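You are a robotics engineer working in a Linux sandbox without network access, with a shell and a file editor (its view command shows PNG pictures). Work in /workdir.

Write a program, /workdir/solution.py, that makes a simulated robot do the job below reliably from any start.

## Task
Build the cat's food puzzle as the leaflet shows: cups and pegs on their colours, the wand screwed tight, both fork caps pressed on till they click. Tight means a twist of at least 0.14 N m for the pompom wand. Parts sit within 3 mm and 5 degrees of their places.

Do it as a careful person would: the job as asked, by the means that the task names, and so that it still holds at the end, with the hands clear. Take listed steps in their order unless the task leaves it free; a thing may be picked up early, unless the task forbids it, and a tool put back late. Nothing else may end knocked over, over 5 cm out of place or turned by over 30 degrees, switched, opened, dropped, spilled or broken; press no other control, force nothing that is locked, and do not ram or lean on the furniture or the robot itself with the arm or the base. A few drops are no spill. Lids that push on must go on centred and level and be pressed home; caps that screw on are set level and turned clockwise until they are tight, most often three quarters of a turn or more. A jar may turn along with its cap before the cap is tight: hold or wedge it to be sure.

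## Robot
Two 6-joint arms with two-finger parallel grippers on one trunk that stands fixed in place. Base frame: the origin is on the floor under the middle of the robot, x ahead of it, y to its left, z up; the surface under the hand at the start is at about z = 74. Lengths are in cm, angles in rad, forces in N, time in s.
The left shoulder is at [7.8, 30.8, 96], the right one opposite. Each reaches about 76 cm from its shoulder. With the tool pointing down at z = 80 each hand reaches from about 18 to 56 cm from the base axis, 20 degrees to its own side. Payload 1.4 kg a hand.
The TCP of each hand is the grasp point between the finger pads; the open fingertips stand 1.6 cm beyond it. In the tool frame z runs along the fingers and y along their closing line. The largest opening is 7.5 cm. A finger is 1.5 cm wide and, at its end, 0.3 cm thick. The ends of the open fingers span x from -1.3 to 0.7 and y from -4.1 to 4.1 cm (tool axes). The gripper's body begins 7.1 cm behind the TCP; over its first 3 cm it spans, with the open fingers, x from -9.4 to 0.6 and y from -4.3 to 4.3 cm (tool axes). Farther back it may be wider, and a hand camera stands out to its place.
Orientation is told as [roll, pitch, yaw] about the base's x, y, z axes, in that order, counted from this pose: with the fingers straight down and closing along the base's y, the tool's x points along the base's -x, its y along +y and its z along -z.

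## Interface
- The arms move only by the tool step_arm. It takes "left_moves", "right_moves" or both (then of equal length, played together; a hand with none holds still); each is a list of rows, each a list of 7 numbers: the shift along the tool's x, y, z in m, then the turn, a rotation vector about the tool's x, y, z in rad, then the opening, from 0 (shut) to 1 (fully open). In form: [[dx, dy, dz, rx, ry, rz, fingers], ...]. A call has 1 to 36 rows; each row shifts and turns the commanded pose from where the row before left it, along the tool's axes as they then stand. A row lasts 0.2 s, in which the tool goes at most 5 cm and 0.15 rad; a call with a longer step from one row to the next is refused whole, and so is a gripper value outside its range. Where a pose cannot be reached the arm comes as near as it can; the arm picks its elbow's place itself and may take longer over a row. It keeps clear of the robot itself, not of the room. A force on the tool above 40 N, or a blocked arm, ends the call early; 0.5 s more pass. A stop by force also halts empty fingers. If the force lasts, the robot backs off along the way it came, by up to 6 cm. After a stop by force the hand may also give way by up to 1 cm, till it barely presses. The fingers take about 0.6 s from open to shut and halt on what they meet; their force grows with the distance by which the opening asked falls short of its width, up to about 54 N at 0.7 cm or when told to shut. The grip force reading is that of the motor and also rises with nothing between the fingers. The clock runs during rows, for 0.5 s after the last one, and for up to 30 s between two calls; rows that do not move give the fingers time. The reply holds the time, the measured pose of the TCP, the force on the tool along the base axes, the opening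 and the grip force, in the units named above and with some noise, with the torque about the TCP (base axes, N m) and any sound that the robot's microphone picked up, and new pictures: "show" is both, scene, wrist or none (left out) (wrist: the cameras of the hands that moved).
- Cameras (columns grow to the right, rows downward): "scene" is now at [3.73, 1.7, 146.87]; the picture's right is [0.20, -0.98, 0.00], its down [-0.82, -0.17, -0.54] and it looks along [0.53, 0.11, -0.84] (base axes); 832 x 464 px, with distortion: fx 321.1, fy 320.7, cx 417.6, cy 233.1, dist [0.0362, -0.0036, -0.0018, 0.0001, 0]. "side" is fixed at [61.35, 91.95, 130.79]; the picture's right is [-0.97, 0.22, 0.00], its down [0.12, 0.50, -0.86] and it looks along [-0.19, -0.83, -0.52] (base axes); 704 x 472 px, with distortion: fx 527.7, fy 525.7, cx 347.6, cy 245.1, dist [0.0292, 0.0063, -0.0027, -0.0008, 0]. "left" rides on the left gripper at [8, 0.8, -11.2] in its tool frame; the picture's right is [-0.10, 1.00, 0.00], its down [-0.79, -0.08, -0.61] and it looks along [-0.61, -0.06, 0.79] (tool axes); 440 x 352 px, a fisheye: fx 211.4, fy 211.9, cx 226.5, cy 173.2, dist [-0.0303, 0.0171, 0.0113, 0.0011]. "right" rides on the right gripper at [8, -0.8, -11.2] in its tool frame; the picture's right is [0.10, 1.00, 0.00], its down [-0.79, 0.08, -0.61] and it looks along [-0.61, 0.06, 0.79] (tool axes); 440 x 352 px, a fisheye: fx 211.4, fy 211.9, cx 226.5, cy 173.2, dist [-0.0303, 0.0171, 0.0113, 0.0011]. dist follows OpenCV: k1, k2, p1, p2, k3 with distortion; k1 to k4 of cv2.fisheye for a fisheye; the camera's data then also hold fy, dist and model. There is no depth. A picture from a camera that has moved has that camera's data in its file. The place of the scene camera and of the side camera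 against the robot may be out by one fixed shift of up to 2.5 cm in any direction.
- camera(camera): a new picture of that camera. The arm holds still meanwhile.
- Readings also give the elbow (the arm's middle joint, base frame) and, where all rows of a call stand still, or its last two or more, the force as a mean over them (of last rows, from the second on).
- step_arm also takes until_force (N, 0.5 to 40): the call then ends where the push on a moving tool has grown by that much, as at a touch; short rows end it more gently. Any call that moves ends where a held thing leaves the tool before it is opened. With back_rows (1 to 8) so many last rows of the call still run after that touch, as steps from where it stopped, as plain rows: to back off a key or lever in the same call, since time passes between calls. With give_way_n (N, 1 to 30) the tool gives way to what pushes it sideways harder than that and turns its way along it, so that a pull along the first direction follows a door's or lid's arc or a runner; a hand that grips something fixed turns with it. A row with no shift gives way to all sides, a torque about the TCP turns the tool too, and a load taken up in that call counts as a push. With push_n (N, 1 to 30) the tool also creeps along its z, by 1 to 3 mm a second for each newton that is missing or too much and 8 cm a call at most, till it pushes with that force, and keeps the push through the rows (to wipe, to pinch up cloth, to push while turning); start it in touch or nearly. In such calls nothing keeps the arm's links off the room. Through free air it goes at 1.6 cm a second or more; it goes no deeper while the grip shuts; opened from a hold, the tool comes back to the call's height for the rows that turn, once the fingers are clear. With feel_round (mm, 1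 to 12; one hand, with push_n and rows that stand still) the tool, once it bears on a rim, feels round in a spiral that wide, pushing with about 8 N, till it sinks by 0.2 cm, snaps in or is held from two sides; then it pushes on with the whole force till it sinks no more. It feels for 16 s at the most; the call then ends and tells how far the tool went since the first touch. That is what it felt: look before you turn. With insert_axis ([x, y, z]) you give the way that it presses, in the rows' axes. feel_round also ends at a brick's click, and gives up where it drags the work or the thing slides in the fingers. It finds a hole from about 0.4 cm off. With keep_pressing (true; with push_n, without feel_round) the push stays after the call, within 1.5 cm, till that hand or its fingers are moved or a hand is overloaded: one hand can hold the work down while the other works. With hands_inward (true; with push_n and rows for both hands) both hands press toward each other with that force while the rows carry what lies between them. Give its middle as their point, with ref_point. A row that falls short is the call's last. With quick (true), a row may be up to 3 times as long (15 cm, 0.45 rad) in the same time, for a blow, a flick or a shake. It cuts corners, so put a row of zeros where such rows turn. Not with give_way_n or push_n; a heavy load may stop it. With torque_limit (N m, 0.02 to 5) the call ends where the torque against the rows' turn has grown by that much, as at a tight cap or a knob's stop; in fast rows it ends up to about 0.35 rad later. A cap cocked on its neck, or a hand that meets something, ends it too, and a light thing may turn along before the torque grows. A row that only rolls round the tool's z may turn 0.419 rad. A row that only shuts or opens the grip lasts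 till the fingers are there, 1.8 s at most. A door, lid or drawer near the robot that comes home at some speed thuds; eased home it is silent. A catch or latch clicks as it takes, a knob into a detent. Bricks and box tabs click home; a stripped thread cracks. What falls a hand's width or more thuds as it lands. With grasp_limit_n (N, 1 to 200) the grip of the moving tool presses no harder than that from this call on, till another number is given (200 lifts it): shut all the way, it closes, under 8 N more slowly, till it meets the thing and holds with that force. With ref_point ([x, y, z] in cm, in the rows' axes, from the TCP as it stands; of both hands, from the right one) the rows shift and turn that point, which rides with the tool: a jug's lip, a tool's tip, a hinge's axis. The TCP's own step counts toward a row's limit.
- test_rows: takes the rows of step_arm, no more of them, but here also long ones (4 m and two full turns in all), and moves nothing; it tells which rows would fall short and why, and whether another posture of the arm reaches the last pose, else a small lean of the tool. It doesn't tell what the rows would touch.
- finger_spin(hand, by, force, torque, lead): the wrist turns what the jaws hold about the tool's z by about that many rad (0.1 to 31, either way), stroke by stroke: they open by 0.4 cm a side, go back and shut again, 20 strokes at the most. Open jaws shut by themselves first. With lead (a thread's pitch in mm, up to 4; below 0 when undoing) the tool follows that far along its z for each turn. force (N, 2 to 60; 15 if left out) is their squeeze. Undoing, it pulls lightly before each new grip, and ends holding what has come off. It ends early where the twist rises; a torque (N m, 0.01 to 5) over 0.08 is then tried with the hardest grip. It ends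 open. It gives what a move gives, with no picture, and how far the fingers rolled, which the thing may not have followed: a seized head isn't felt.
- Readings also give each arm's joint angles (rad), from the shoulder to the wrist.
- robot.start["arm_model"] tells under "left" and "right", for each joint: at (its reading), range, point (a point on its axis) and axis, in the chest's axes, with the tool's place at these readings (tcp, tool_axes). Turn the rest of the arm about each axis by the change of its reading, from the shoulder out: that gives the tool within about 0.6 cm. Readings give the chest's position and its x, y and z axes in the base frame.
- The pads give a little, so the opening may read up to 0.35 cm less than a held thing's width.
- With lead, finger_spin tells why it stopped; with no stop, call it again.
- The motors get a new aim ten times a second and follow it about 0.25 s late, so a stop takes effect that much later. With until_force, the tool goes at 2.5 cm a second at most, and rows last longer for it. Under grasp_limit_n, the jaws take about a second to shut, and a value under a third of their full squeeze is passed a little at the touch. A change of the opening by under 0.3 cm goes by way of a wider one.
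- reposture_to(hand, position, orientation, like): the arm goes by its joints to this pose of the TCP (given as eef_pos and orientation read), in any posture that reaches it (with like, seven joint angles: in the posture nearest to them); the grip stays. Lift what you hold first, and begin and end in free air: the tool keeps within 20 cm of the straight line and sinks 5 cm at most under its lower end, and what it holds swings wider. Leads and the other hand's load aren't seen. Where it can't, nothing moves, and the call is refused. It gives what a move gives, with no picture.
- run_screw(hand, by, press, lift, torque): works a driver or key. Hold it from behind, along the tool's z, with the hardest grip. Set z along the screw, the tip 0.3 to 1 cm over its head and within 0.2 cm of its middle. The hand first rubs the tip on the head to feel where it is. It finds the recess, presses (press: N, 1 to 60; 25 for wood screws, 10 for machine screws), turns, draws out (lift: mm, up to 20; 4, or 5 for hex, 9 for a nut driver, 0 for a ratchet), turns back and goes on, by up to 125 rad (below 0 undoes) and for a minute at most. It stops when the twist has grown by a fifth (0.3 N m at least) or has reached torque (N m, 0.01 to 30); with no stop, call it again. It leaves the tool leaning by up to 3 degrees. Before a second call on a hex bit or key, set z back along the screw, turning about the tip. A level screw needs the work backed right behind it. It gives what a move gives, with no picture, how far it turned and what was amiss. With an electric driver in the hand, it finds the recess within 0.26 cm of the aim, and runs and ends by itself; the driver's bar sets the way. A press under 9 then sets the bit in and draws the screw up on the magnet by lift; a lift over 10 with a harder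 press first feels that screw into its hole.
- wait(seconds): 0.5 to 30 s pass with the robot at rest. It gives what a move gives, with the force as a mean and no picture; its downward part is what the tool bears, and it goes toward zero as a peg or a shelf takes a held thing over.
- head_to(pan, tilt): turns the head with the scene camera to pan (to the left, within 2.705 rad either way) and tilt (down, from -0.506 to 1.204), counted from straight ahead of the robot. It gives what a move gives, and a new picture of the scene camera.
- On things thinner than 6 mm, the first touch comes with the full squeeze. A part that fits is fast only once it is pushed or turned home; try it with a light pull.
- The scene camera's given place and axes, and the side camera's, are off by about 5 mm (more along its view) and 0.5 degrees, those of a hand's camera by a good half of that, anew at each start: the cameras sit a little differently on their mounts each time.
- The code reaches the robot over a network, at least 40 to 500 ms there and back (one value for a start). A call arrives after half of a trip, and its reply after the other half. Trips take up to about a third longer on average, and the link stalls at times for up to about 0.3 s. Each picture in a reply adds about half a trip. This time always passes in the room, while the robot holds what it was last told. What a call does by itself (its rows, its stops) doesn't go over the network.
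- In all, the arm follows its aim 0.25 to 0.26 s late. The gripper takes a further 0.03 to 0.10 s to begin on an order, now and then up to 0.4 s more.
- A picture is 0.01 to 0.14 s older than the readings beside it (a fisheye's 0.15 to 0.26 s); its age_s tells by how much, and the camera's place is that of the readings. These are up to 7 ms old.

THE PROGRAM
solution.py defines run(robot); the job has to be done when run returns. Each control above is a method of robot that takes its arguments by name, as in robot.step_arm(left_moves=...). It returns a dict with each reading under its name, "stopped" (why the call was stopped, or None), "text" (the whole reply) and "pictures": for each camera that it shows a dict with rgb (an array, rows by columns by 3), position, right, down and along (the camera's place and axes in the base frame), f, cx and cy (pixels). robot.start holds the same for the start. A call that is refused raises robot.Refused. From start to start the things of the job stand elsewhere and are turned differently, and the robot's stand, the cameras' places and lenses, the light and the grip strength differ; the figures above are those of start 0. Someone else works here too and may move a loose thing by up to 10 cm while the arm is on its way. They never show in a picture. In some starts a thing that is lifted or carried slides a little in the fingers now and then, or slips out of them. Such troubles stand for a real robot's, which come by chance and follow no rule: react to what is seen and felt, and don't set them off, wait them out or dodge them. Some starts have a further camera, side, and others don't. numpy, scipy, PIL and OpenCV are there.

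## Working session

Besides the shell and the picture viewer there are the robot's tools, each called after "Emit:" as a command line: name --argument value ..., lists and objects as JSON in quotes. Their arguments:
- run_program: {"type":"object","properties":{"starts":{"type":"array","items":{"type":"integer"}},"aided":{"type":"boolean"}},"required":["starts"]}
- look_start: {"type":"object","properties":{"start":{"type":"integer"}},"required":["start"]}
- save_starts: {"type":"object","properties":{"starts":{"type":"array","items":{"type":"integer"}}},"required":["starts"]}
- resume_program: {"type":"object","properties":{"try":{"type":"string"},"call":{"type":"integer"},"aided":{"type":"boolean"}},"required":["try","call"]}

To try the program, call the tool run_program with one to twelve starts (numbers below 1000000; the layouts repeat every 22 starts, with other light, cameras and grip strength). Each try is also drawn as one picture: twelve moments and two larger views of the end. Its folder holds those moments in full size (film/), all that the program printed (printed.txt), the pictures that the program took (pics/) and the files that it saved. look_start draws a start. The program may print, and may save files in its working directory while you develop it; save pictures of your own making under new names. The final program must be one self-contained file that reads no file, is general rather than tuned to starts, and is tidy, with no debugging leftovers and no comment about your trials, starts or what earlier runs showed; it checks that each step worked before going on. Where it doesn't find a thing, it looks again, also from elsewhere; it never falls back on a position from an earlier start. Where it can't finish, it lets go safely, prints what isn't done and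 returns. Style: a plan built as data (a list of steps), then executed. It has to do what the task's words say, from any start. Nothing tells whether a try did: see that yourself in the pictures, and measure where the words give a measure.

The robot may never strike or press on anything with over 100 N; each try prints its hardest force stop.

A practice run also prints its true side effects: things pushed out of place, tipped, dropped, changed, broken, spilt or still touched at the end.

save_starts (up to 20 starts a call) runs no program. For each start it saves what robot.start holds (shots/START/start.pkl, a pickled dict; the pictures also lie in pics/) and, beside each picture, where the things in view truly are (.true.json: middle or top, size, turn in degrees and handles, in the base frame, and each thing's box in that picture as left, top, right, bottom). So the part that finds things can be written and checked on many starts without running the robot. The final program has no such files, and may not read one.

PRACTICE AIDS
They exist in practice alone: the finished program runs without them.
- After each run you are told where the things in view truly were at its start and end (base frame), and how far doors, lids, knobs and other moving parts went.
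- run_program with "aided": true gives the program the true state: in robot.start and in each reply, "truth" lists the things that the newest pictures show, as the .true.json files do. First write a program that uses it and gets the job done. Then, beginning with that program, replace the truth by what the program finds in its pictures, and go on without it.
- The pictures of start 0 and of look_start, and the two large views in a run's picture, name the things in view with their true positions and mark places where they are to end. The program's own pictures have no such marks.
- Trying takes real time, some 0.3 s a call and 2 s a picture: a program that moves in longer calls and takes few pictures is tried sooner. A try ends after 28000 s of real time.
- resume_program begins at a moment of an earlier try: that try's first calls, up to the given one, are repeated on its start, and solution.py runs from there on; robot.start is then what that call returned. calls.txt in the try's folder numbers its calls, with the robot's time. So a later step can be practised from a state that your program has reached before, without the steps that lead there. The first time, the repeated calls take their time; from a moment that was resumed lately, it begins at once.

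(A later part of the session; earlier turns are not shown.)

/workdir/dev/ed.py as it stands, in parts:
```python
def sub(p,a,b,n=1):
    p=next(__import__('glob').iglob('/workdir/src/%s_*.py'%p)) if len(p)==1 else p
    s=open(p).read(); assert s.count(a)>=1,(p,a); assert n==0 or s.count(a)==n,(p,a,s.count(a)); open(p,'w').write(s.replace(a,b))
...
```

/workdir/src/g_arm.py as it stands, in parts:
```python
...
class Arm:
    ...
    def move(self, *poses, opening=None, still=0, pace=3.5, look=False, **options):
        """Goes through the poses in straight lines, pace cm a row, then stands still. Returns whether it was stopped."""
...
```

```bash
cd /workdir; cat dev/fake.py | head -150
```

```text
# kinematic stand-in robot for logic tests: python3 dev/fake.py LAYOUT SLIP_PROB SEED [statements]
exec(open('/workdir/dev/lib.py').read()); import sys,shutil
L,SLIP,SEED=int(sys.argv[1]),float(sys.argv[2]),int(sys.argv[3]); rng=np.random.default_rng(SEED)
W=state('/workdir/dev/L/%04d.pkl'%L).world
D='/workdir/runs/f_start%d'%L; shutil.rmtree(D,ignore_errors=True); os.makedirs(D); os.chdir(D)
exec(open('/workdir/dev/hook.py').read()); exec(open('/workdir/dev/traces.py').read()); CAP=1e9
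src=open('/workdir/dev/fall.py').read(); exec(src[src.index('def rest'):src.index('for kind in sys')])
J={k:json.load(open(sorted(glob.glob('/workdir/runs/028_start17/pics/*_%s.json'%k))[1])) for k in('left','right','scene')}
RAYS={}
def ground(p):
    P=apply(p.T,p.shape.corners); z=np.full(len(P),TABLE)
    for b,top in((W.board,BOARD_TOP),(W.holder,HOLDER_TOP)): z[b.shape.distance(apply(inv(b.T),P*(1,1,0)+(0,0,TABLE+.5)))<0]=TABLE+top
    return (P[:,2]-z).min()
def seat_of(p):
    S=[W.board.T@pl.local for s in PLAN for pl in s.places if pl.kind.replace('short','tall')==p.kind.replace('short','tall')]+[W.holder.T@T for T in HOLDER_PLACES.get(p.kind.replace('short','tall'),())]
    return next((T for T in S if norm((T-p.T)[:2,3])<(1.2 if p.kind=='cap' else .3) and p.T[2,2]>(.3 if p.kind=='drum' else .9) and p.T[2,3]<T[2,3]+2.5),None)
class Bot:
    Refused=KeyError
    def __init__(s):
        s.aim={k:pose(DOWN,(25,45*v,98)) for k,v in SIDE.items()}; s.T=dict(s.aim); s.w={k:7.5 for k in SIDE}; s.held={k:None for k in SIDE}; s.f={k:0 for k in SIDE}; s.t=0; s.turn=0; s.snap=set()
        s.start=s.reply(['left','right'])
    def pic(s,k):
        j=dict(J[k]); size=(464,832) if k=='scene' else (352,440)
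        if k!='scene':
            C=s.T[k]@pose(rot(rotvec(np.array([[-.1*SIDE[k],1,0],[-.79,-.08*SIDE[k],-.61],[-.61,-.06*SIDE[k],.79]]).T)),LENS+(0,.8*SIDE[k],0)); j.update(position=C[:3,3],right=C[:3,0],down=C[:3,1],along=C[:3,2])
        j['rgb']=np.zeros(size+(3,),np.uint8); v=View(j)
        if k not in RAYS: RAYS[k]=v.rays(np.mgrid[:size[0],:size[1]][::-1].reshape(2,-1).T)@v.T[:3,:3]
        hands=[t for h in SIDE for t in gripper(s.T[h],s.w[h])[:2 if h==k else 5]]
        c=cast(v.eye,RAYS[k]@v.T[:3,:3].T,W.things()+hands)[2].reshape(size+(3,))
        j['rgb']=np.uint8(np.clip(cv2.GaussianBlur(c,(0,0),.7)+rng.normal(0,2,c.shape),0,255)); return j
    def reply(s,show=(),**k):
        r=dict(time_s=s.t,stopped=None,text='',pictures={c:s.pic(c) for c in show})
        for h in SIDE: r.update({h+'_eef_pos':s.T[h][:3,3],h+'_orientation':Rotation.from_matrix(s.T[h][:3,:3]@DOWN).as_euler('xyz'),h+'_joint angles':np.insert(joints(h,s.T[h])[0],2,0),h+'_grip_width':s.w[h],h+'_force':[0,0,s.f[h]],h+'_wrist_torque':[0,0,float(.3*(s.turn>4))],h+'_finger_force':0})
        r.update(k); return r
    def release(s,h,fell=False):
        p=s.held[h][0]; s.held[h]=None
        if any(x and x[0] is p for x in s.held.values()): return
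        T=None if fell else seat_of(p)
        if p.kind=='wand' and T is None: s.turn=0
        if T is not None: p.T=T; return
        if fell or not upright(p.T): p.T=rest(p.kind,Rotation.random(random_state=rng).as_matrix() if fell else p.T[:3,:3],p.middle[:2]+fell*rng.normal(0,4,2))
        p.T=raised(p.T,-ground(p))
        if fell: say('### FELL',p.kind,ps(p.T))
    def step_arm(s,show='none',left_moves=None,right_moves=None,**o):
        h='left' if left_moves else 'right'; k={}; worst=(9,'')
        for r in left_moves or right_moves:
            assert norm(r[:3])<=.05 and norm(r[3:6])<=.15 and 0<=r[6]<=1
            was=s.T[h]; s.aim[h]=s.aim[h]@pose(rot(r[3:6]),np.array(r[:3])*100); s.T[h]=s.aim[h]; s.t+=.2; s.f[h]=0
            if s.held[h] and r[6]*7.5>s.w[h]: s.release(h)
            if s.held[h]:
                p,G=s.held[h]; T=seat_of(p); T=T if T is not None and (p.T-T)[2,3]<1.15 else None; p.T=s.T[h]@G; T=seat_of(p) if T is None else T; gap=ground(p) if T is None else (p.T-T)[2,3]-.3*(p.kind=='wand' and s.turn==0)
                if gap<0:
                    Jq=slopes(lambda q:forward(h,q)[0],joints(h,s.T[h])[0]); lev=(p.T-s.T[h])[:3,3]; give=Jq@(Jq.T@np.r_[np.cross(lev,UP),UP]/STIFFNESS)
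                    s.f[h]=float(-gap/(give[5]+np.cross(give[:3],lev)[2])); s.T[h]=nudged(s.T[h],give*s.f[h]); p.T=s.T[h]@G
                if T is not None and (p.T-T)[2,3]<(.5 if p.kind in('cap','wand','lid') else 1): s.T[h]=shifted(s.T[h],(T-p.T)[:3,3]*(1,1,0)); p.T=s.T[h]@G
                if T is not None and p.kind=='cap' and s.f[h]>6: k['heard']='snap'
                if T is not None and p.kind=='wand' and 'torque_limit' in o: s.turn-=between(was,s.T[h])[2]
                if gap>4 and norm(r[:3])>.01 and rng.random()<SLIP: s.release(h,True)
            if not s.held[h]:
                if r[6]*7.5<s.w[h]-.05:
                    g=np.mgrid[-1.5:.61:.3,-s.w[h]/2:s.w[h]/2:.05,-1:1.5:.3].reshape(3,-1).T
                    for p in W.parts+[W.board]:
                        y=g[p.shape.distance(apply(inv(p.T)@s.T[h],g))<0,1]
                        if len(y) and np.ptp(y)>r[6]*7.5 and p is not W.board: s.w[h]=np.ptp(y); p.T=shifted(p.T,-s.T[h][:3,1]*(y.max()+y.min())/2); s.held[h]=(p,inv(s.T[h])@p.T); break
                if not s.held[h]: s.w[h]=r[6]*7.5
            B=placed(hand_balls(h,round(s.w[h],1)),s.T[h])
            worst=min([worst]+[(clearance(B,[t],1),t.kind) for t in W.things([x[0] for x in s.held.values() if x])+whole_hand(s.T[OTHER[h]],s.w[OTHER[h]],0) if norm(t.middle-s.T[h][:3,3])<t.shape.radius+25])
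        if worst[0]<-.25: say('### HIT %.2f %s'%worst,h)
        s.t+=.5; return s.reply([h] if show=='wrist' else [],**k)
    def test_rows(s,**k): return {'text':''}
    def head_to(s,**k): return s.reply(['scene'])
    def reposture_to(s,**k): s.aim[k['hand']]=s.T[k['hand']]; return s.reply()
jobs=[(place.kind,place.seats(W.board)) for step in PLAN for place in step.places if place.kind in ("wand","fork","drum","cap","fence")]
drag=best_drag(W,jobs)
if drag: W.loosen(W.board,0,0,drag[2][-1])
def bring_board_near(c): pass
for x in sys.argv[4:]: exec(x)
run(Bot())
print(L,'truly off:',[(p.kind,ps(p.T)) for p in W.parts if not any(pl.takes(p) and norm((W.board.T@pl.local-p.T)[:3,3])<.3 for s in PLAN for pl in s.places)])
```

```bash
cd /workdir; cat src/i_skills.py
```

```text
# ----------------------------------------------------------------------------- taking and putting


def headroom(part, tool):
    """How far the hand must withdraw from a grasp for the fingertips to be well above the part."""
    return max(2.0, (apply(part.T, part.shape.corners) - tool[:3, 3]).dot(way_out(tool)).max() + 1.7) + 1.0


def on_stud(world, kind, T):
    """Whether this is the wand, standing on its stud. It may then be fast, and must not be lifted."""
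    return kind == "wand" and upright(T) and norm(T[:3, 3] - apply(world.board.T, (*STUD, BOARD_TOP))) < 0.8


def spot(world, view, part):
    """Finds a part anew in a picture from just above it."""
    was, turns = part.T, part.kind not in ROUND or not upright(part.T)
    spread = level_freedom(0.7, 0.12 * turns, 0.15) if part.carrier is None else level_freedom(0.05, 0.005 * turns)
    score, T = best_pose([view], part, world.things(), [was], spread, 400, pivot=part.shape.middle)
    if score < (0.35 if part.carrier is None else 0.15):
        score, T = find_standing(view, part, world.things(), was[:3, 3]) if upright(was) else (0, None)
        if score < 0.65:
            world.lose(part, was)
            raise Trouble(f"the {part.kind} is not where it was")
        part.put(T)
        raise Changed(f"the {part.kind} lies elsewhere")
    part.put(T, part.carrier)
    moved = between(was, T)
    if norm(moved[3:]) > 1.0 or norm(moved[:3]) > 12 * DEG:
        raise Changed(f"the {part.kind} lies a little otherwise")


def reach_in(arm, T, back):
    """Brings the open fingers round something, starting so far back."""
    arm.move(nudged(arm.target(), between(arm.where(), shifted(T, back))), pace=2.0)
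    arm.settle(shifted(T, back), 0.15)
    if arm.move(nudged(arm.target(), between(arm.where(), T)), pace=0.6, until_force=11):
        arm.move(shifted(arm.target(), back), pace=1.0)
        raise Trouble("the fingers met something on their way")
    arm.settle(T, 0.12)


def shut_on(arm, part, grasp, turn, askew=0.13):
    """Shuts the fingers on a part; returns whether they hold it as they should. They may stay wider than the part by askew."""
    arm.move(opening=0, still=1, grasp_limit_n=SQUEEZE.get(part.kind, FULL_SQUEEZE))
    if not max(0.3, grasp.width - 0.85) < arm.width < grasp.width + askew:
        arm.move(opening=grasp.width + grasp.play, still=2)
        return False
    tool = arm.where()
    arm.held, arm.watched, arm.across = part, False, turn[:3, :3] @ grasp.across
    arm.grip = inv(tool) @ gripped(tool, part.T, arm.across)
    arm.show_load()
    return True


def pick(cell, part, leg):
    world, arm, grasp = cell.world, cell.arms[leg.side], leg.grasp
    G = leg.turn @ grasp.G
    cell.shunned.append((arm.side, grasp))
    back = headroom(part, part.T @ G) * way_out(part.T @ G)
    above = shifted(part.T @ G, back)
    above = arm.way_up(above, above[2, 3] + part.middle[2] + 8 - apply(above, LENS)[2])[-1]
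    arm.travel(above, opening=grasp.width + grasp.play, look=True)
    views = [arm.look(part.carrier, search=True)]
    spot(world, views[0], part)
    reach_in(arm, part.T @ G, back)
    views.append(arm.look())
    loose = 1.0 if part.carrier is None else 0.25
    fit(views, part, world.things(), level_freedom(0.25, 0.002 if part.kind in ROUND and upright(part.T) else 0.03, 0.12) * loose)
    part.put(part.T, part.carrier)
    arm.settle(part.T @ G, 0.2)
    if not shut_on(arm, part, grasp, leg.turn):
        arm.move(shifted(arm.target(), back), pace=1.0)
        world.lose(part, part.T)
        raise Trouble(f"the fingers did not shut on the {part.kind}")
    if not on_stud(world, part.kind, arm.load()) and arm.rise(3.2, pace=0.7):
        raise Trouble(f"the {part.kind} did not come free")
    cell.shunned.pop()


def hand_over(world, giver, seats):
    """Passes the held part to the other hand, which can bring it to one of the seats. Returns that seat."""
    part, taker = giver.held, giver.partner
    meeting = best_meeting(world, part, giver.side, [(0.0, Grasp(inv(giver.grip), giver.width, LET_GO))], seats)[2]
    if meeting is None:
        raise Trouble(f"the {part.kind} can't be handed over")
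    G, planned, grasp = meeting.turn @ meeting.grasp.G, giver.grip, meeting.grasp
    giver.travel(meeting.T @ inv(planned))
    taker.travel(meeting.T @ G @ at(0, 0, -6), opening=grasp.width + grasp.play + 0.6, look=True)
    giver.watched = True
    giver.look_at_load(giver.both_views(None))
    giver.watched = False
    slide = between(planned, giver.grip)
    if norm(slide[3:]) > 0.8 or norm(slide[:3]) > 12 * DEG:
        raise Changed(f"the {part.kind} slid in the fingers")
    reach_in(taker, part.T @ G @ at(0, 0, -3), -2 * (part.T @ G)[:3, 2])
    fit([taker.look()], part, world.things(), np.diag([0.01] * 3 + [0.15] * 3))
    reach_in(taker, part.T @ G, -3 * (part.T @ G)[:3, 2])
    if not shut_on(taker, part, grasp, meeting.turn, 0.5):
        taker.move(taker.target() @ at(0, 0, -6), pace=1.0)
        raise Trouble(f"the other hand did not get hold of the {part.kind}")
    giver.held = None
    giver.move(opening=giver.width + 1.3, still=2)
    giver.move(giver.target() @ at(0, 0, -5), pace=1.0)
    giver.park()
    return meeting.seat


def hover(arm, seat, turn, lead=None):
    """Brings the held part to where it enters its seat, by sight: straight above it, or at the pose lead in the seat's frame.

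    The grip is first measured higher up, clear of the seat's edges."""
    def entry():
        return seat.entry(turn) if lead is None else seat.T @ lead @ turn

    planned = arm.grip
    arm.travel(raised(entry(), 2.5) @ inv(planned))
    if seat.depth or arm.held.kind in SLENDER:
        arm.ask_to_watch(*[entry()] + [seat.T @ turn] * (lead is not None))
    for first, within in ((True, 0.2), (False, 0.07))[:2 if seat.depth else 1]:
        arm.look_at_load(arm.both_views(seat.carrier, search=first), may_slide=first)
        slide = between(planned, arm.grip)
        if norm(slide[3:]) > 0.7 or norm(slide[:3]) > 6 * DEG:
            raise Changed(f"the {arm.held.kind} slid in the fingers")
        if arm.settle(entry(), within) > 0.55:
            raise Trouble(f"the {arm.held.kind} can't be brought over its place")


def let_go(world, arm, seat, turn):
    """Opens the fingers, withdraws them and looks whether the part has stayed."""
    part = arm.held
    arm.ease()
    arm.move(opening=arm.width + LET_GO + 0.1, still=2)
    T = seat.T @ turn
    if seat.carrier is None:
        T = shifted(T, (arm.load() - T)[:3, 3] * (1, 1, 0))
    arm.held = None
    part.put(T, seat.carrier)
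    out = headroom(part, arm.where()) * way_out(arm.where())
    if out[2] < 0.98 * norm(out):
        arm.move(shifted(arm.target(), out / 2), pace=1.0)
    arm.rise(out[2], look=True)
    if not still_there(world, arm.both_views(seat.carrier), part):
        world.lose(part, T)
        raise Trouble(f"the {part.kind} did not stay in its place")


def press_home(arm, home, force):
    """Presses the held part straight down, wherever it stands and turned like home, until it sinks no more."""
    for _ in range(5):
        was = arm.load()
        T = pose(home[:3, :3], was[:3, 3] - 0.3 * UP)
        arm.bear((T, -force * UP, T[:3, 3]))
        if arm.force[2] > 0.7 * force and ((was - arm.load())[2, 3] < 0.15 or (arm.load() - home)[2, 3] < -0.1):
            break


def shed(world, arm):
    """Lets go of the held part just above the table, however it sits in the fingers."""
    part, options = arm.held, []
    for (spot_, _), tilt in itertools.product(free_spots(world, part), (0, 20, 40)):
        T = pose(tool_axes(math.atan2(*(spot_ - arm_base(arm.side)[:2])[::-1]), tilt * DEG), (*spot_, 90))
        T = raised(T, 0.2 - clearance(arm.balls(T), [], 99))
        if arm.room(T) > 1 and clearance(arm.balls(T, spread=2), arm.obstacles(), floor=0) > 1.5:
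            options.append((abs(spot_[1]) + tilt, T))
    if not options:
        raise Trouble(f"there is nowhere to put the {part.kind}")
    arm.travel(min(options, key=lambda entry: entry[0])[1], pace=2.0)
    arm.held = None
    arm.move(opening=arm.width + 2, still=3)
    arm.rise(9)
    world.lose(part, part.T)


def set_down(arm, seat, turn):
    """Puts the held part on the table."""
    hover(arm, seat, turn)
    press_home(arm, seat.T @ turn, 2.0)


def has_sunk(arm, seat, proud):
    """Whether the readings tell that the held part is past the rim of its seat."""
    return (arm.load() - seat.T)[2, 3] < max(seat.depth - 0.45, proud + 0.15)


def sink_straight(arm, seat, turn, proud):
    """Lowers the held part gently, keeping it over the middle of its seat, until it is down or something bears it."""
    free = arm.lag()[2]
    for _ in range(9):
        miss = between(arm.load(), seat.T @ turn)
        if -miss[5] < proud + (0.0 if arm.held.kind == "drum" else 0.3) or arm.lag()[2] < free - 0.3:
            break
        step = 0.5 if has_sunk(arm, seat, proud) else 0.27
        arm.move(nudged(arm.target() @ arm.grip, np.r_[0.5 * miss[:5], -step]) @ inv(arm.grip), pace=step)


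def rub_in(arm, seat, turn):
    """Rubs the held part lightly to and fro on the rim of its seat, strip by strip, until it sinks."""
    aside, amends = unit(arm.where()[:3, 1] * (1, 1, 0)), np.zeros(3)
    for ahead, wide in ((0, 0.55), (0, -0.7), (0.15, 0.75), (-0.15, -0.8), (0.28, 0.9), (-0.28, -0.9)):
        middle = shifted(seat.T @ turn, ahead * np.cross(aside, UP))
        miss = (middle - arm.load())[:3, 3]
        amends += (0.7 * miss - 0.3 * aside * (miss @ aside)) * (1, 1, 0)
        middle = shifted(middle, amends - (miss[2] + 0.05) * UP)
        way = [nudged(middle, np.r_[DEG * math.sin(phase / 2) * UP, wide * math.sin(phase) * aside]) for phase in np.arange(1, 13) * math.pi / 3]
        arm.bear(*[(T, -2.5 * UP, T[:3, 3]) for T in way], pace=3.0)
        if has_sunk(arm, seat, 0.0):
            break


def feel_in(arm):
    """Lets the robot feel round for the held part's seat."""
    arm.move(still=3, push_n=8, feel_round=4, insert_axis=(-UP @ arm.target()[:3, :3]).tolist())
    arm.aim, arm.adrift = arm.told, True


def hook_in(arm, seat, turn, hook):
    """Dips a corner of the held part into its seat, draws it snug against the wall there and levels the part."""
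    def stage(M, draw, down):
        return seat.T @ M @ turn, seat.T[:3, :3] @ (draw * hook.pull - down * UP), apply(seat.T @ M, hook.corner)

    def at_corner(lean, deeper):
        return hook.at(apply(inv(seat.T) @ arm.load() @ inv(turn), hook.corner) + deeper * (hook.pull - UP), lean)

    hover(arm, seat, turn, hook.poses(seat.depth)[0])
    landed = hook.at(hook.corner - hook.short + (seat.depth - 0.05) * UP)
    arm.bear(stage(landed, 0, 0), stage(raised(landed, -0.1), 0, 2.5))
    arm.bear(stage(hook.poses(seat.depth)[1], 1.8, 2.5))
    for _ in range(3):
        was = arm.load()
        arm.bear(stage(at_corner(1, 0.1), 2.0, 2.5))
        if norm((was - arm.load())[:3, 3]) < 0.12:
            break
    arm.bear(stage(at_corner(0, 0.1), 1.5, 3.0))


def fit_hooks(arm, seat, turn, hooks):
    """Those of the hooks that arm and hand have room for, the roomiest first."""
    things, options = arm.obstacles(), []
    for hook in hooks:
        tools = [seat.T @ M @ turn @ inv(arm.grip) for M in hook.poses(seat.depth)]
        spare = min(arm.room(T) for T in tools + [raised(tools[0], 3)])
        gap = clearance(np.vstack([arm.balls(T, loaded=False) for T in tools]), things, 1.0)
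        if spare > 0.1 and gap > 0.05:
            options.append((min(spare, 2) / 2 + gap, hook))
    return [hook for _, hook in sorted(options, key=lambda entry: -entry[0])]


def sits_home(arm, seat, turn, proud):
    """Whether the held part has reached the bottom of its seat. Where the readings leave doubt, new pictures decide."""
    def within(lowest, highest):
        miss = between(seat.T @ turn, arm.load())
        return lowest < miss[5] - proud < highest and norm(miss[3:5]) < 0.7 and norm(miss[:2]) < 7 * DEG

    if arm.held.kind in FEET and within(-0.5, 0.1):
        return True
    arm.look_at_load(arm.both_views(seat.carrier), may_slide=not within(-0.5, 0.25))
    return within(-0.5, 0.25)


def press_in(arm, seat, turn, proud=0.0):
    """Puts the held part into its seat and presses it home, or to proud above that."""
    kind = arm.held.kind
    for attempt in range(5):
        hover(arm, seat, turn)
        sink_straight(arm, seat, turn, proud)
        if not has_sunk(arm, seat, proud):
            if attempt == 2:
                feel_in(arm)
            elif kind != "wand":
                rub_in(arm, seat, turn)
        if kind == "wand" or has_sunk(arm, seat, proud + 0.3):
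            if kind != "drum" or (arm.load() - seat.T)[2, 3] > 0.1:
                press_home(arm, seat.T @ turn, 6.0 if kind in FEET else 2.5)
            if sits_home(arm, seat, turn, proud):
                return
        arm.ease()
        arm.rise(max(1.0, (seat.entry(turn) - arm.load())[2, 3] + 0.5), pace=0.6)
    raise Trouble(f"the {kind} does not go into its place")


# ----------------------------------------------------------------------------- the wand

TIGHT = 0.24
POMPOM = 11.5
NUT_RESTS = 0.3
WAND_WAY = (at(0, 0, 1.1), at(0, 0, 0, -25 * DEG), at(0, 0, 0, 25 * DEG))


def strokes(arm, foot, tools):
    """The longest clockwise swing round the wand that the arm has room for, given poses of the tool on the pompom."""
    things = [t for t in arm.obstacles() if t.kind != "wand"]
    swings = []
    for tool in tools:
        ends = []
        for sense in (1, -1):
            way = [turned(tool, sense * a * DEG * UP, foot) for a in range(0, 71, 5)]
            ends.append(list(itertools.takewhile(lambda T: arm.room(T) > 0.7 and clearance(arm.balls(T, False, 1.7), things) > 0.7, way)))
        swings.append(ends[0][:0:-1] + [tool] + ends[1][1:] if ends[0] or len(tools) == 1 else [])
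    return max(swings, key=len)


def screw_on(arm, seat, turn):
    """Sets the wand's nut on the stud and turns it stroke by stroke until the twist is high enough."""
    if not on_stud(arm.world, arm.held.kind, arm.load()):
        press_in(arm, seat, turn, NUT_RESTS)
    wand, foot, tool = arm.held, seat.T[:3, 3], arm.where()
    arm.ease()
    arm.partner.park()
    tool = shifted(tool, (foot - apply(arm.load(), (0, 0, POMPOM))) * (1, 1, 0))
    stroke = strokes(arm, foot, [tool])
    stroke = stroke[next(i for i, T in enumerate(stroke) if T is tool):]
    yaw = math.atan2(*(foot - arm_base(arm.side))[1::-1])
    full = strokes(arm, foot, [pose(tool_axes(yaw, t * DEG), foot + (POMPOM + 0.25) * UP) for t in (20, 30, 10, 38, 45, 52)])
    if len(full) < 5:
        full = strokes(arm, foot, [tool])
    arm.held, idle = None, []
    wand.put(seat.T @ turn, seat.carrier)
    for _ in range(70):
        stopped = arm.move(*stroke, still=2, torque_limit=1.3 * TIGHT)
        usual = np.median(idle) if idle else 0.0
        if not stopped and arm.torque[2] - usual < 0.12:
            idle.append(arm.torque[2])
        elif tighten(arm, foot, usual):
            arm.held, arm.grip = wand, inv(arm.where()) @ seat.T @ turn
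            return
        if stopped or norm(arm.lag()) > 0.4:
            arm.ease()
        arm.move(opening=4.4, still=1)
        nearest = min(range(len(full)), key=lambda i: norm(between(arm.target(), full[i])[:3]))
        stroke = full
        if arm.move(*full[nearest::-1]):
            raise Trouble("the hand was stopped at the wand")
        arm.settle(full[0], 0.15)
        arm.move(opening=0, still=1, grasp_limit_n=SQUEEZE["wand"])
        if arm.width < 2.0:
            arm.move(opening=4.4, still=1)
            arm.rise(4)
            arm.world.lose(wand, wand.T)
            raise Trouble("the wand did not stay on its stud")
    arm.move(opening=4.4, still=1)
    raise Trouble("the wand does not get tight")


def tighten(arm, foot, idle):
    """Turns on by small steps while there is room, at last with the hardest grip. Returns whether the twist stayed high."""
    twists, things = [], [t for t in arm.obstacles() if t.kind != "wand"]
    for k in range(16):
        onward = turned(arm.target(), -2 * DEG * UP, foot)
        roomy = arm.room(onward) > 0.3 and clearance(arm.balls(onward), things) > 0.4
        arm.move(*[onward] * roomy, still=3, grasp_limit_n=SQUEEZE["wand"] if k < 8 else FULL_SQUEEZE)
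        twists.append(arm.torque[2] - idle)
        if k >= 1 and arm.width > 2.0 and (min(twists[-2:]) > TIGHT or twists[-1] > 1.5 * TIGHT):
            return True
        if k >= 4 and max(twists[-3:]) < 0.08 or k >= 2 and not roomy:
            break
    return False


# ----------------------------------------------------------------------------- the caps

CAP_SINKS = 0.8


def cap_hooks(outward):
    """A cap dips on the side away from the drum."""
    return [Hook.of("cap", (outward, end)) for end in (-1, 1)]


def clip_on(arm, seat, turn):
    """Hooks the cap over the fork, brings both upright and presses until it clicks."""
    for attempt in range(4):
        hooks = fit_hooks(arm, seat, turn, cap_hooks(np.sign(seat.via[0][0, 3])))
        if not hooks:
            break
        arm.heard = ""
        hook_in(arm, seat, turn, hooks[attempt % len(hooks)])
        amends = np.zeros(6)
        for force in (4, 8, 12, 14, 15, 15, 17, 19):
            home = seat.T @ turn
            T = nudged(raised(home, (arm.load() - home)[2, 3] - 0.1), amends)
            arm.bear((T, -force * UP, T[:3, 3]), pace=0.7, look=force > 12)
            if force > 12:
                arm.look(seat.carrier)
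            if "snap" in arm.heard or "click" in arm.heard:
                return
            miss = between(arm.load(), home)
            if force > 12 and miss[5] < -0.45:
                break
            amends += 0.7 * np.clip(miss, -np.repeat((4 * DEG, 0.5), 3), np.repeat((4 * DEG, 0.5), 3)) * (1, 1, 1, 1, 1, 0)
        arm.ease()
        arm.rise(2.5, pace=0.6)
    raise Trouble("the cap does not click on")


# ----------------------------------------------------------------------------- the board


def drag_board(cell, side, pinch, way):
    """Pinches the board's wall at a cup well and draws the board along a way, bearing some of its weight."""
    world, arm = cell.world, cell.arms[side]
    arm.travel(raised(world.board.T @ pinch, 3.5), opening=3.6, look=True)
    arm.look(world.board, search=True)
    reach_in(arm, world.board.T @ pinch, 3.5 * UP)
    arm.move(opening=0, still=1, grasp_limit_n=FULL_SQUEEZE)
    tools, done, pull, lift = [T @ pinch for T in way], 0, 7.0, 5.0
    for _ in range(24):
        here = arm.where()[:3, 3]
        done = min(range(len(tools)), key=lambda i: norm(tools[i][:3, 3] - here))
        left = (tools[-1][:3, 3] - here) * (1, 1, 0)
        if norm(left) < 0.5 or pull > 30 or not 1.3 < arm.width < 2.4:
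            break
        step = left * min(1.0, 1.5 / norm(left))
        T = pose(tools[min(done + 1, len(tools) - 1)][:3, :3], np.r_[(here + step)[:2], tools[0][2, 3]])
        if arm.move(arm.aim_to_push(T, pull * unit(left) + lift * UP, T[:3, 3]), pace=0.7):
            break
        lift += 0.7 * np.clip(arm.force[2] + 5.0 - 12 * max(0.0, arm.where()[2, 3] - tools[0][2, 3]), -4, 4)
        pull += 2.0 * np.clip(0.8 - (arm.where()[:3, 3] - here) @ step / (step @ step), -0.5, 1)
    arm.ease()
    arm.move(opening=3.6, still=2)
    world.loosen(world.board, 0.7, 0.08, shifted(way[done], (arm.where() - tools[done])[:3, 3] * (1, 1, 0)))
    arm.rise(5)
    cell.close_view(world.board.middle, world.board)
```

```bash
cd /workdir; cat dev/ed.py; python3 - <<'E'
exec(open('/workdir/dev/ed.py').read())
sub('i','arm.move(*[onward] * roomy, still=3,','arm.move(*([onward] if roomy else []), still=3,')
E
grep -n '\] \* ' src/*.py | cut -c1-170; ./mk.sh; (python3 dev/fake.py 8 0.0 1 > /tmp/f8.txt 2>&1 &) ; cat src/j_main.py
```

```text
def sub(p,a,b,n=1):
    p=next(__import__('glob').iglob('/workdir/src/%s_*.py'%p)) if len(p)==1 else p
    s=open(p).read(); assert s.count(a)>=1,(p,a); assert n==0 or s.count(a)==n,(p,a,s.count(a)); open(p,'w').write(s.replace(a,b))
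def span(p,a,b,new):
    p=next(__import__('glob').iglob('/workdir/src/%s_*.py'%p)) if len(p)==1 else p
    s=open(p).read(); i=s.index(a); j=len(s) if b is None else s.index(b,i+1); open(p,'w').write(s[:i]+new+s[j:])
src/b_shapes.py:32:                    tangents += [unit(b - a)] * n
src/b_shapes.py:33:                    faces += [(face[i], face[j])] * n
src/c_vision.py:34:            flat = Q[..., :2] * (t * (1 + s * (k[0] + s * (k[1] + s * (k[2] + s * k[3])))) / r)[..., None]
src/c_vision.py:40:            flat = np.stack([x * d + 2 * k[2] * x * y + k[3] * (s + 2 * x * x),
src/c_vision.py:41:                             y * d + k[2] * (s + 2 * y * y) + 2 * k[3] * x * y], -1)
src/c_vision.py:100:            colour[on] = thing.shape.painted(start + d[on] * far[on, None], colour[on])
src/c_vision.py:130:    normals = unit(along[:, ::-1] * [1, -1])
src/c_vision.py:139:    rays = view.rays(pixels + np.array([0, -1.2, 2.0])[:, None, None] * normals)
src/c_vision.py:162:    across = line.pixels[:, None] + s[:, None] * line.normals[:, None]
src/c_vision.py:163:    side = (line.normals[:, ::-1] * [1, -1])[:, None]
src/c_vision.py:176:    line.pixels = line.pixels + offset[:, None] * line.normals
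src/d_world.py:43:        arm = [0.04] * 6 + [0.015] * 4 + [0.004] * 3 + [0.25] * 3
src/d_world.py:45:        self.cov = np.diag(np.r_[arm, arm, [0.01] * 3, [1.5] * 3, [0.1, 3, 3] * 2] ** 2)
src/e_find.py:112:    axis = T[:3, abs(T[2, :3]).argmax()] * np.sign(T[2, abs(T[2, :3]).argmax()])
src/e_find.py:127:    spread = np.diag([0.14] * 3 + [size] * 3)
src/e_find.py:158:        score, seen = best_pose([view], part, things, [T], np.diag([0.03] * 3 + [0.2] * 3), 300)
src/f_plan.py:159:    return unit(UP - tool[:3, 1] * tool[2, 1])
src/f_plan.py:306:    poses = np.array([pose(tool_axes(-SIDE[side] * yaw, tilt) @ rz(roll), (x, y, z)) for x, y, z, yaw, tilt, roll in samples])
src/f_plan.py:456:    corners = corners[corners[:, 2] < TABLE + BOARD_TOP] * (1, 1, 0) + (0, 0, TABLE - 1)
src/g_arm.py:102:        aims += [aims[-1]] * (still + 2 * look)
src/g_arm.py:113:            self.note(self.robot.step_arm(**{self.side + "_moves": self.rows([self.aim] * 6)}))
src/g_arm.py:179:        wobble = J @ J.T + np.diag([5e-4 * bent] * 3 + [0.03 * bent] * 3) ** 2
src/g_arm.py:212:        world, wobble = self.world, np.diag([2e-4] * 3 + [0.01] * 3) ** 2
src/g_arm.py:339:        for _, place in itertools.islice(witness.viewpoints(points, unit(tools[0][:3, 1] * (1, 1, 0)), body), 3):
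src/h_cell.py:3:KIT = ([("wand", "fork")] + [("fork", "fork")] * 2 + [("fence", "teal")] * 3 + [("tall peg", "orange")] * 3 + [("drum", "purple")]
src/h_cell.py:4:       + [("cup", colour) for colour in CUP_WELLS] + [("lid", "white")] * 3 + [("cap", "black")] * 2 + [("short peg", "green")] * 2)
src/h_cell.py:13:    score, T = best_pose(views, part, world.things(), [part.T], np.diag([0.03] * 3 + [0.12] * 3), 300)
src/h_cell.py:40:        world, wobble = self.world, np.diag([1e-3] * 3 + [0.05] * 3) ** 2
src/i_skills.py:96:    fit([taker.look()], part, world.things(), np.diag([0.01] * 3 + [0.15] * 3))
src/i_skills.py:118:        arm.ask_to_watch(*[entry()] + [seat.T @ turn] * (lead is not None))
src/i_skills.py:135:        T = shifted(T, (arm.load() - T)[:3, 3] * (1, 1, 0))
src/i_skills.py:198:    aside, amends = unit(arm.where()[:3, 1] * (1, 1, 0)), np.zeros(3)
src/i_skills.py:420:    world.loosen(world.board, 0.7, 0.08, shifted(way[done], (arm.where() - tools[done])[:3, 3] * (1, 1, 0)))
# ----------------------------------------------------------------------------- the plan


@dataclass(eq=False)
class Place:
    """Where a part belongs on the board, how deep it goes in there, and the ways it may come in."""
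    kind: str
    local: np.ndarray
    depth: float
    ways: tuple = ((),)
    colour: str = None

    def seats(self, board):
        return [Seat(self.local, board, self.depth, via=way) for way in self.ways]

    def takes(self, part):
        return part.kind == self.kind and self.colour in (None, part.colour)


@dataclass
class Step:
    """One step of the leaflet, with the skill that fastens its parts and the steps that it builds on."""
    name: str
    fasten: object
    places: list
    needs: tuple = ()


PLAN = [
    Step("wand", screw_on, [Place("wand", at(*STUD, BOARD_TOP), 0.7, [WAND_WAY])]),
    Step("forks", press_in, [Place("fork", at(*p, SUNK), 1.2) for p in FORK_SLOTS[::-1]]),
    Step("drum", press_in, [Place("drum", at(*np.mean(FORK_SLOTS, 0), SUNK + 5.95), 1.9)], ("forks",)),
    Step("caps", clip_on, [Place("cap", at(*p, SUNK + 7.4 - CAP_SINKS), CAP_SINKS, [hook.poses(CAP_SINKS) for hook in cap_hooks(outward)])
                           for p, outward in zip(FORK_SLOTS, (-1, 1))], ("drum",)),
    Step("pegs", press_in, [Place(kind, at(*p, SUNK), 1.2)
                            for kind, colour in (("short peg", "green"), ("tall peg", "orange")) for p in PEG_HOLES[colour]]),
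    Step("fences", press_in, [Place("fence", at(*p, SUNK), 1.2) for p in FENCE_SLOTS]),
    Step("cups", press_in, [Place("cup", at(*p, SUNK), 1.2, colour=colour) for colour, p in CUP_WELLS.items()]),
    Step("lids", press_in, [Place("lid", at(*p, SUNK + 2.3), 0.7) for p in CUP_WELLS.values()], ("cups",)),
]


def open_places(world, step):
    return [place for place in step.places if all(part.fitted is not place for part in world.parts)]


def bring_board_near(cell):
    """Draws the empty board to where the arms can work on it, if it doesn't lie there."""
    world = cell.world
    jobs = [(place.kind, place.seats(world.board)) for step in PLAN for place in step.places
            if place.kind in ("wand", "fork", "drum", "cap", "fence")]
    for _ in range(3):
        drag = best_drag(world, jobs)
        if drag is None:
            break
        try:
            drag_board(cell, *drag)
        except Trouble as trouble:
            recover(cell, trouble)


def cramped_first(world, places):
    """The places in the order to fill them: first those that would be hard to get at once the others are filled."""
    def cramp(place):
        others = [Thing(p.kind, SHAPES[p.kind], "wood", world.board.T @ p.local) for p in places if p is not place]
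        grasps, things = GRASPS[place.kind], [t for t in world.obstacles() if t.carrier is not None or t not in world.parts] + others
        return min(Choice(world, side, place.kind, seat, grasps, things).best([g.cost for g in grasps])[0]
                   for side in SIDE for seat in place.seats(world.board))

    return sorted(places, key=lambda place: -max(2.0, cramp(place))) if len(places) > 1 else places


def next_carry(cell, places):
    """Chooses a place, a part for it and the first leg of its way there."""
    world, options = cell.world, [(np.inf, None, None, None)]
    planners = ((3.0, functools.partial(route, carries=(1,))), (6.5, route), (11.0, route_by_hand_over))
    for place in cramped_first(world, places):
        pairs = [(part, seat) for part in world.parts if place.takes(part) and not part.fitted and part.T is not None
                 for seat in place.seats(world.board) if is_free(world, seat, part)]
        for enough, planner in planners:
            for part, seat in pairs:
                cost, legs = planner(world, part, seat, cell.shunned)
                if legs:
                    options.append((cost, place, part, legs[0]))
            if min(cost for cost, *_ in options) < enough:
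                return min(options, key=lambda entry: entry[0])[1:]
    return min(options, key=lambda entry: entry[0])[1:]


def destination(world, arm, seats):
    """The best of the seats for the part as it sits in the fingers, and the part's turn in it; nothing if none will do."""
    part, grasp, options = arm.held, Grasp(inv(arm.grip), arm.width, LET_GO), [(np.inf, None)]
    for seat in seats:
        choice = Choice(world, arm.side, part.kind, seat, [grasp], world.obstacles(without=[part]))
        cost, _, s = choice.best()
        options.append((cost + seat.cost, (seat, inv(seat.T) @ choice.variants[s])))
    return min(options, key=lambda entry: entry[0])[1]


def put_down(world, arm, seats):
    """Brings the held part to the best of the seats. In a place of the plan, it is fastened."""
    part, (seat, turn) = arm.held, destination(world, arm, seats)
    place, skill = next(((place, step.fasten) for step in PLAN for place in step.places
                         if place.takes(part) and np.array_equal(place.local, seat.local)), (None, press_in if seat.depth else set_down))
    skill(arm, seat, turn)
    part.fitted = place
    let_go(world, arm, seat, turn)


def recover(cell, trouble, wanted=()):
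    """Draws the hands back and takes stock."""
    print("trouble:", trouble)
    if not isinstance(trouble, Changed):
        try:
            for arm in cell.arms.values():
                if clearance(arm.balls(arm.tool()), arm.obstacles()) < 1.0:
                    arm.rise(4)
            if not cell.loaded_arm():
                cell.review(wanted)
        except Trouble as more:
            print("trouble:", more)


def empty_hands(cell, wanted):
    """Puts down whatever a hand still holds, at last just anyhow."""
    for attempt in range(6):
        world, arm = cell.world, cell.loaded_arm()
        if arm is None:
            break
        try:
            seats = [seat for seat in resting_places(world, arm.held) if attempt < 2 or not seat.depth]
            if attempt < 4 and destination(world, arm, seats):
                put_down(world, arm, seats)
            else:
                shed(world, arm)
            cell.review(wanted)
        except Trouble as trouble:
            recover(cell, trouble, wanted)


def carry(cell, part, leg, seats):
    """Picks a part up and brings it to one of the seats, minding how it slides in the fingers on the way."""
    world, arm, handed = cell.world, cell.arms[leg.side], leg.handed
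    pick(cell, part, leg)
    for _ in range(5):
        with contextlib.suppress(Changed):
            if not handed and not destination(world, arm, seats):
                spares = resting_places(world, part)
                handed = not destination(world, arm, spares)
                seats = spares
            if handed:
                seats, arm, handed = [hand_over(world, arm, seats)], arm.partner, False
            else:
                return put_down(world, arm, seats)


def carry_out(cell, step):
    """Brings the step's parts to their places, one carry after the other."""
    world, mishaps, wanted = cell.world, 0, {place.kind for place in step.places}
    for _ in range(4 + 5 * len(step.places)):
        empty_hands(cell, wanted)
        places = open_places(world, step)
        if not places or mishaps > 7 or cell.loaded_arm():
            break
        place, part, leg = next_carry(cell, places)
        try:
            if leg is None:
                mishaps += 3
                raise Trouble(f"no way to get at a part for the {step.name}")
            carry(cell, part, leg, place.seats(world.board) if leg.seat.local is place.local else [leg.seat])
            if part.fitted:
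                mishaps, cell.shunned = 0, []
        except Trouble as trouble:
            mishaps += 1
            if cell.loaded_arm():
                cell.shunned.append((leg.side, leg.grasp))
            recover(cell, trouble, wanted)
    empty_hands(cell, wanted)


def build(cell):
    """Takes the steps in their order, looks the work over, and makes good what is amiss."""
    for _ in range(2):
        for step in PLAN:
            if not any(open_places(cell.world, other) for other in PLAN if other.name in step.needs):
                carry_out(cell, step)
        with contextlib.suppress(Trouble):
            cell.inspect()
        if all(part.fitted for part in cell.world.parts):
            break
        cell.shunned = []
        recover(cell, Trouble("not every part is in its place"), KINDS)


def run(robot):
    cell = Cell(robot)
    try:
        cell.survey()
        bring_board_near(cell)
        build(cell)
        cell.park()
    except (Trouble, robot.Refused) as trouble:
        print("giving up:", trouble)
    missing = [step.name for step in PLAN if open_places(cell.world, step)]
    print("not done: " + ", ".join(missing) if missing else "the puzzle is built")
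```

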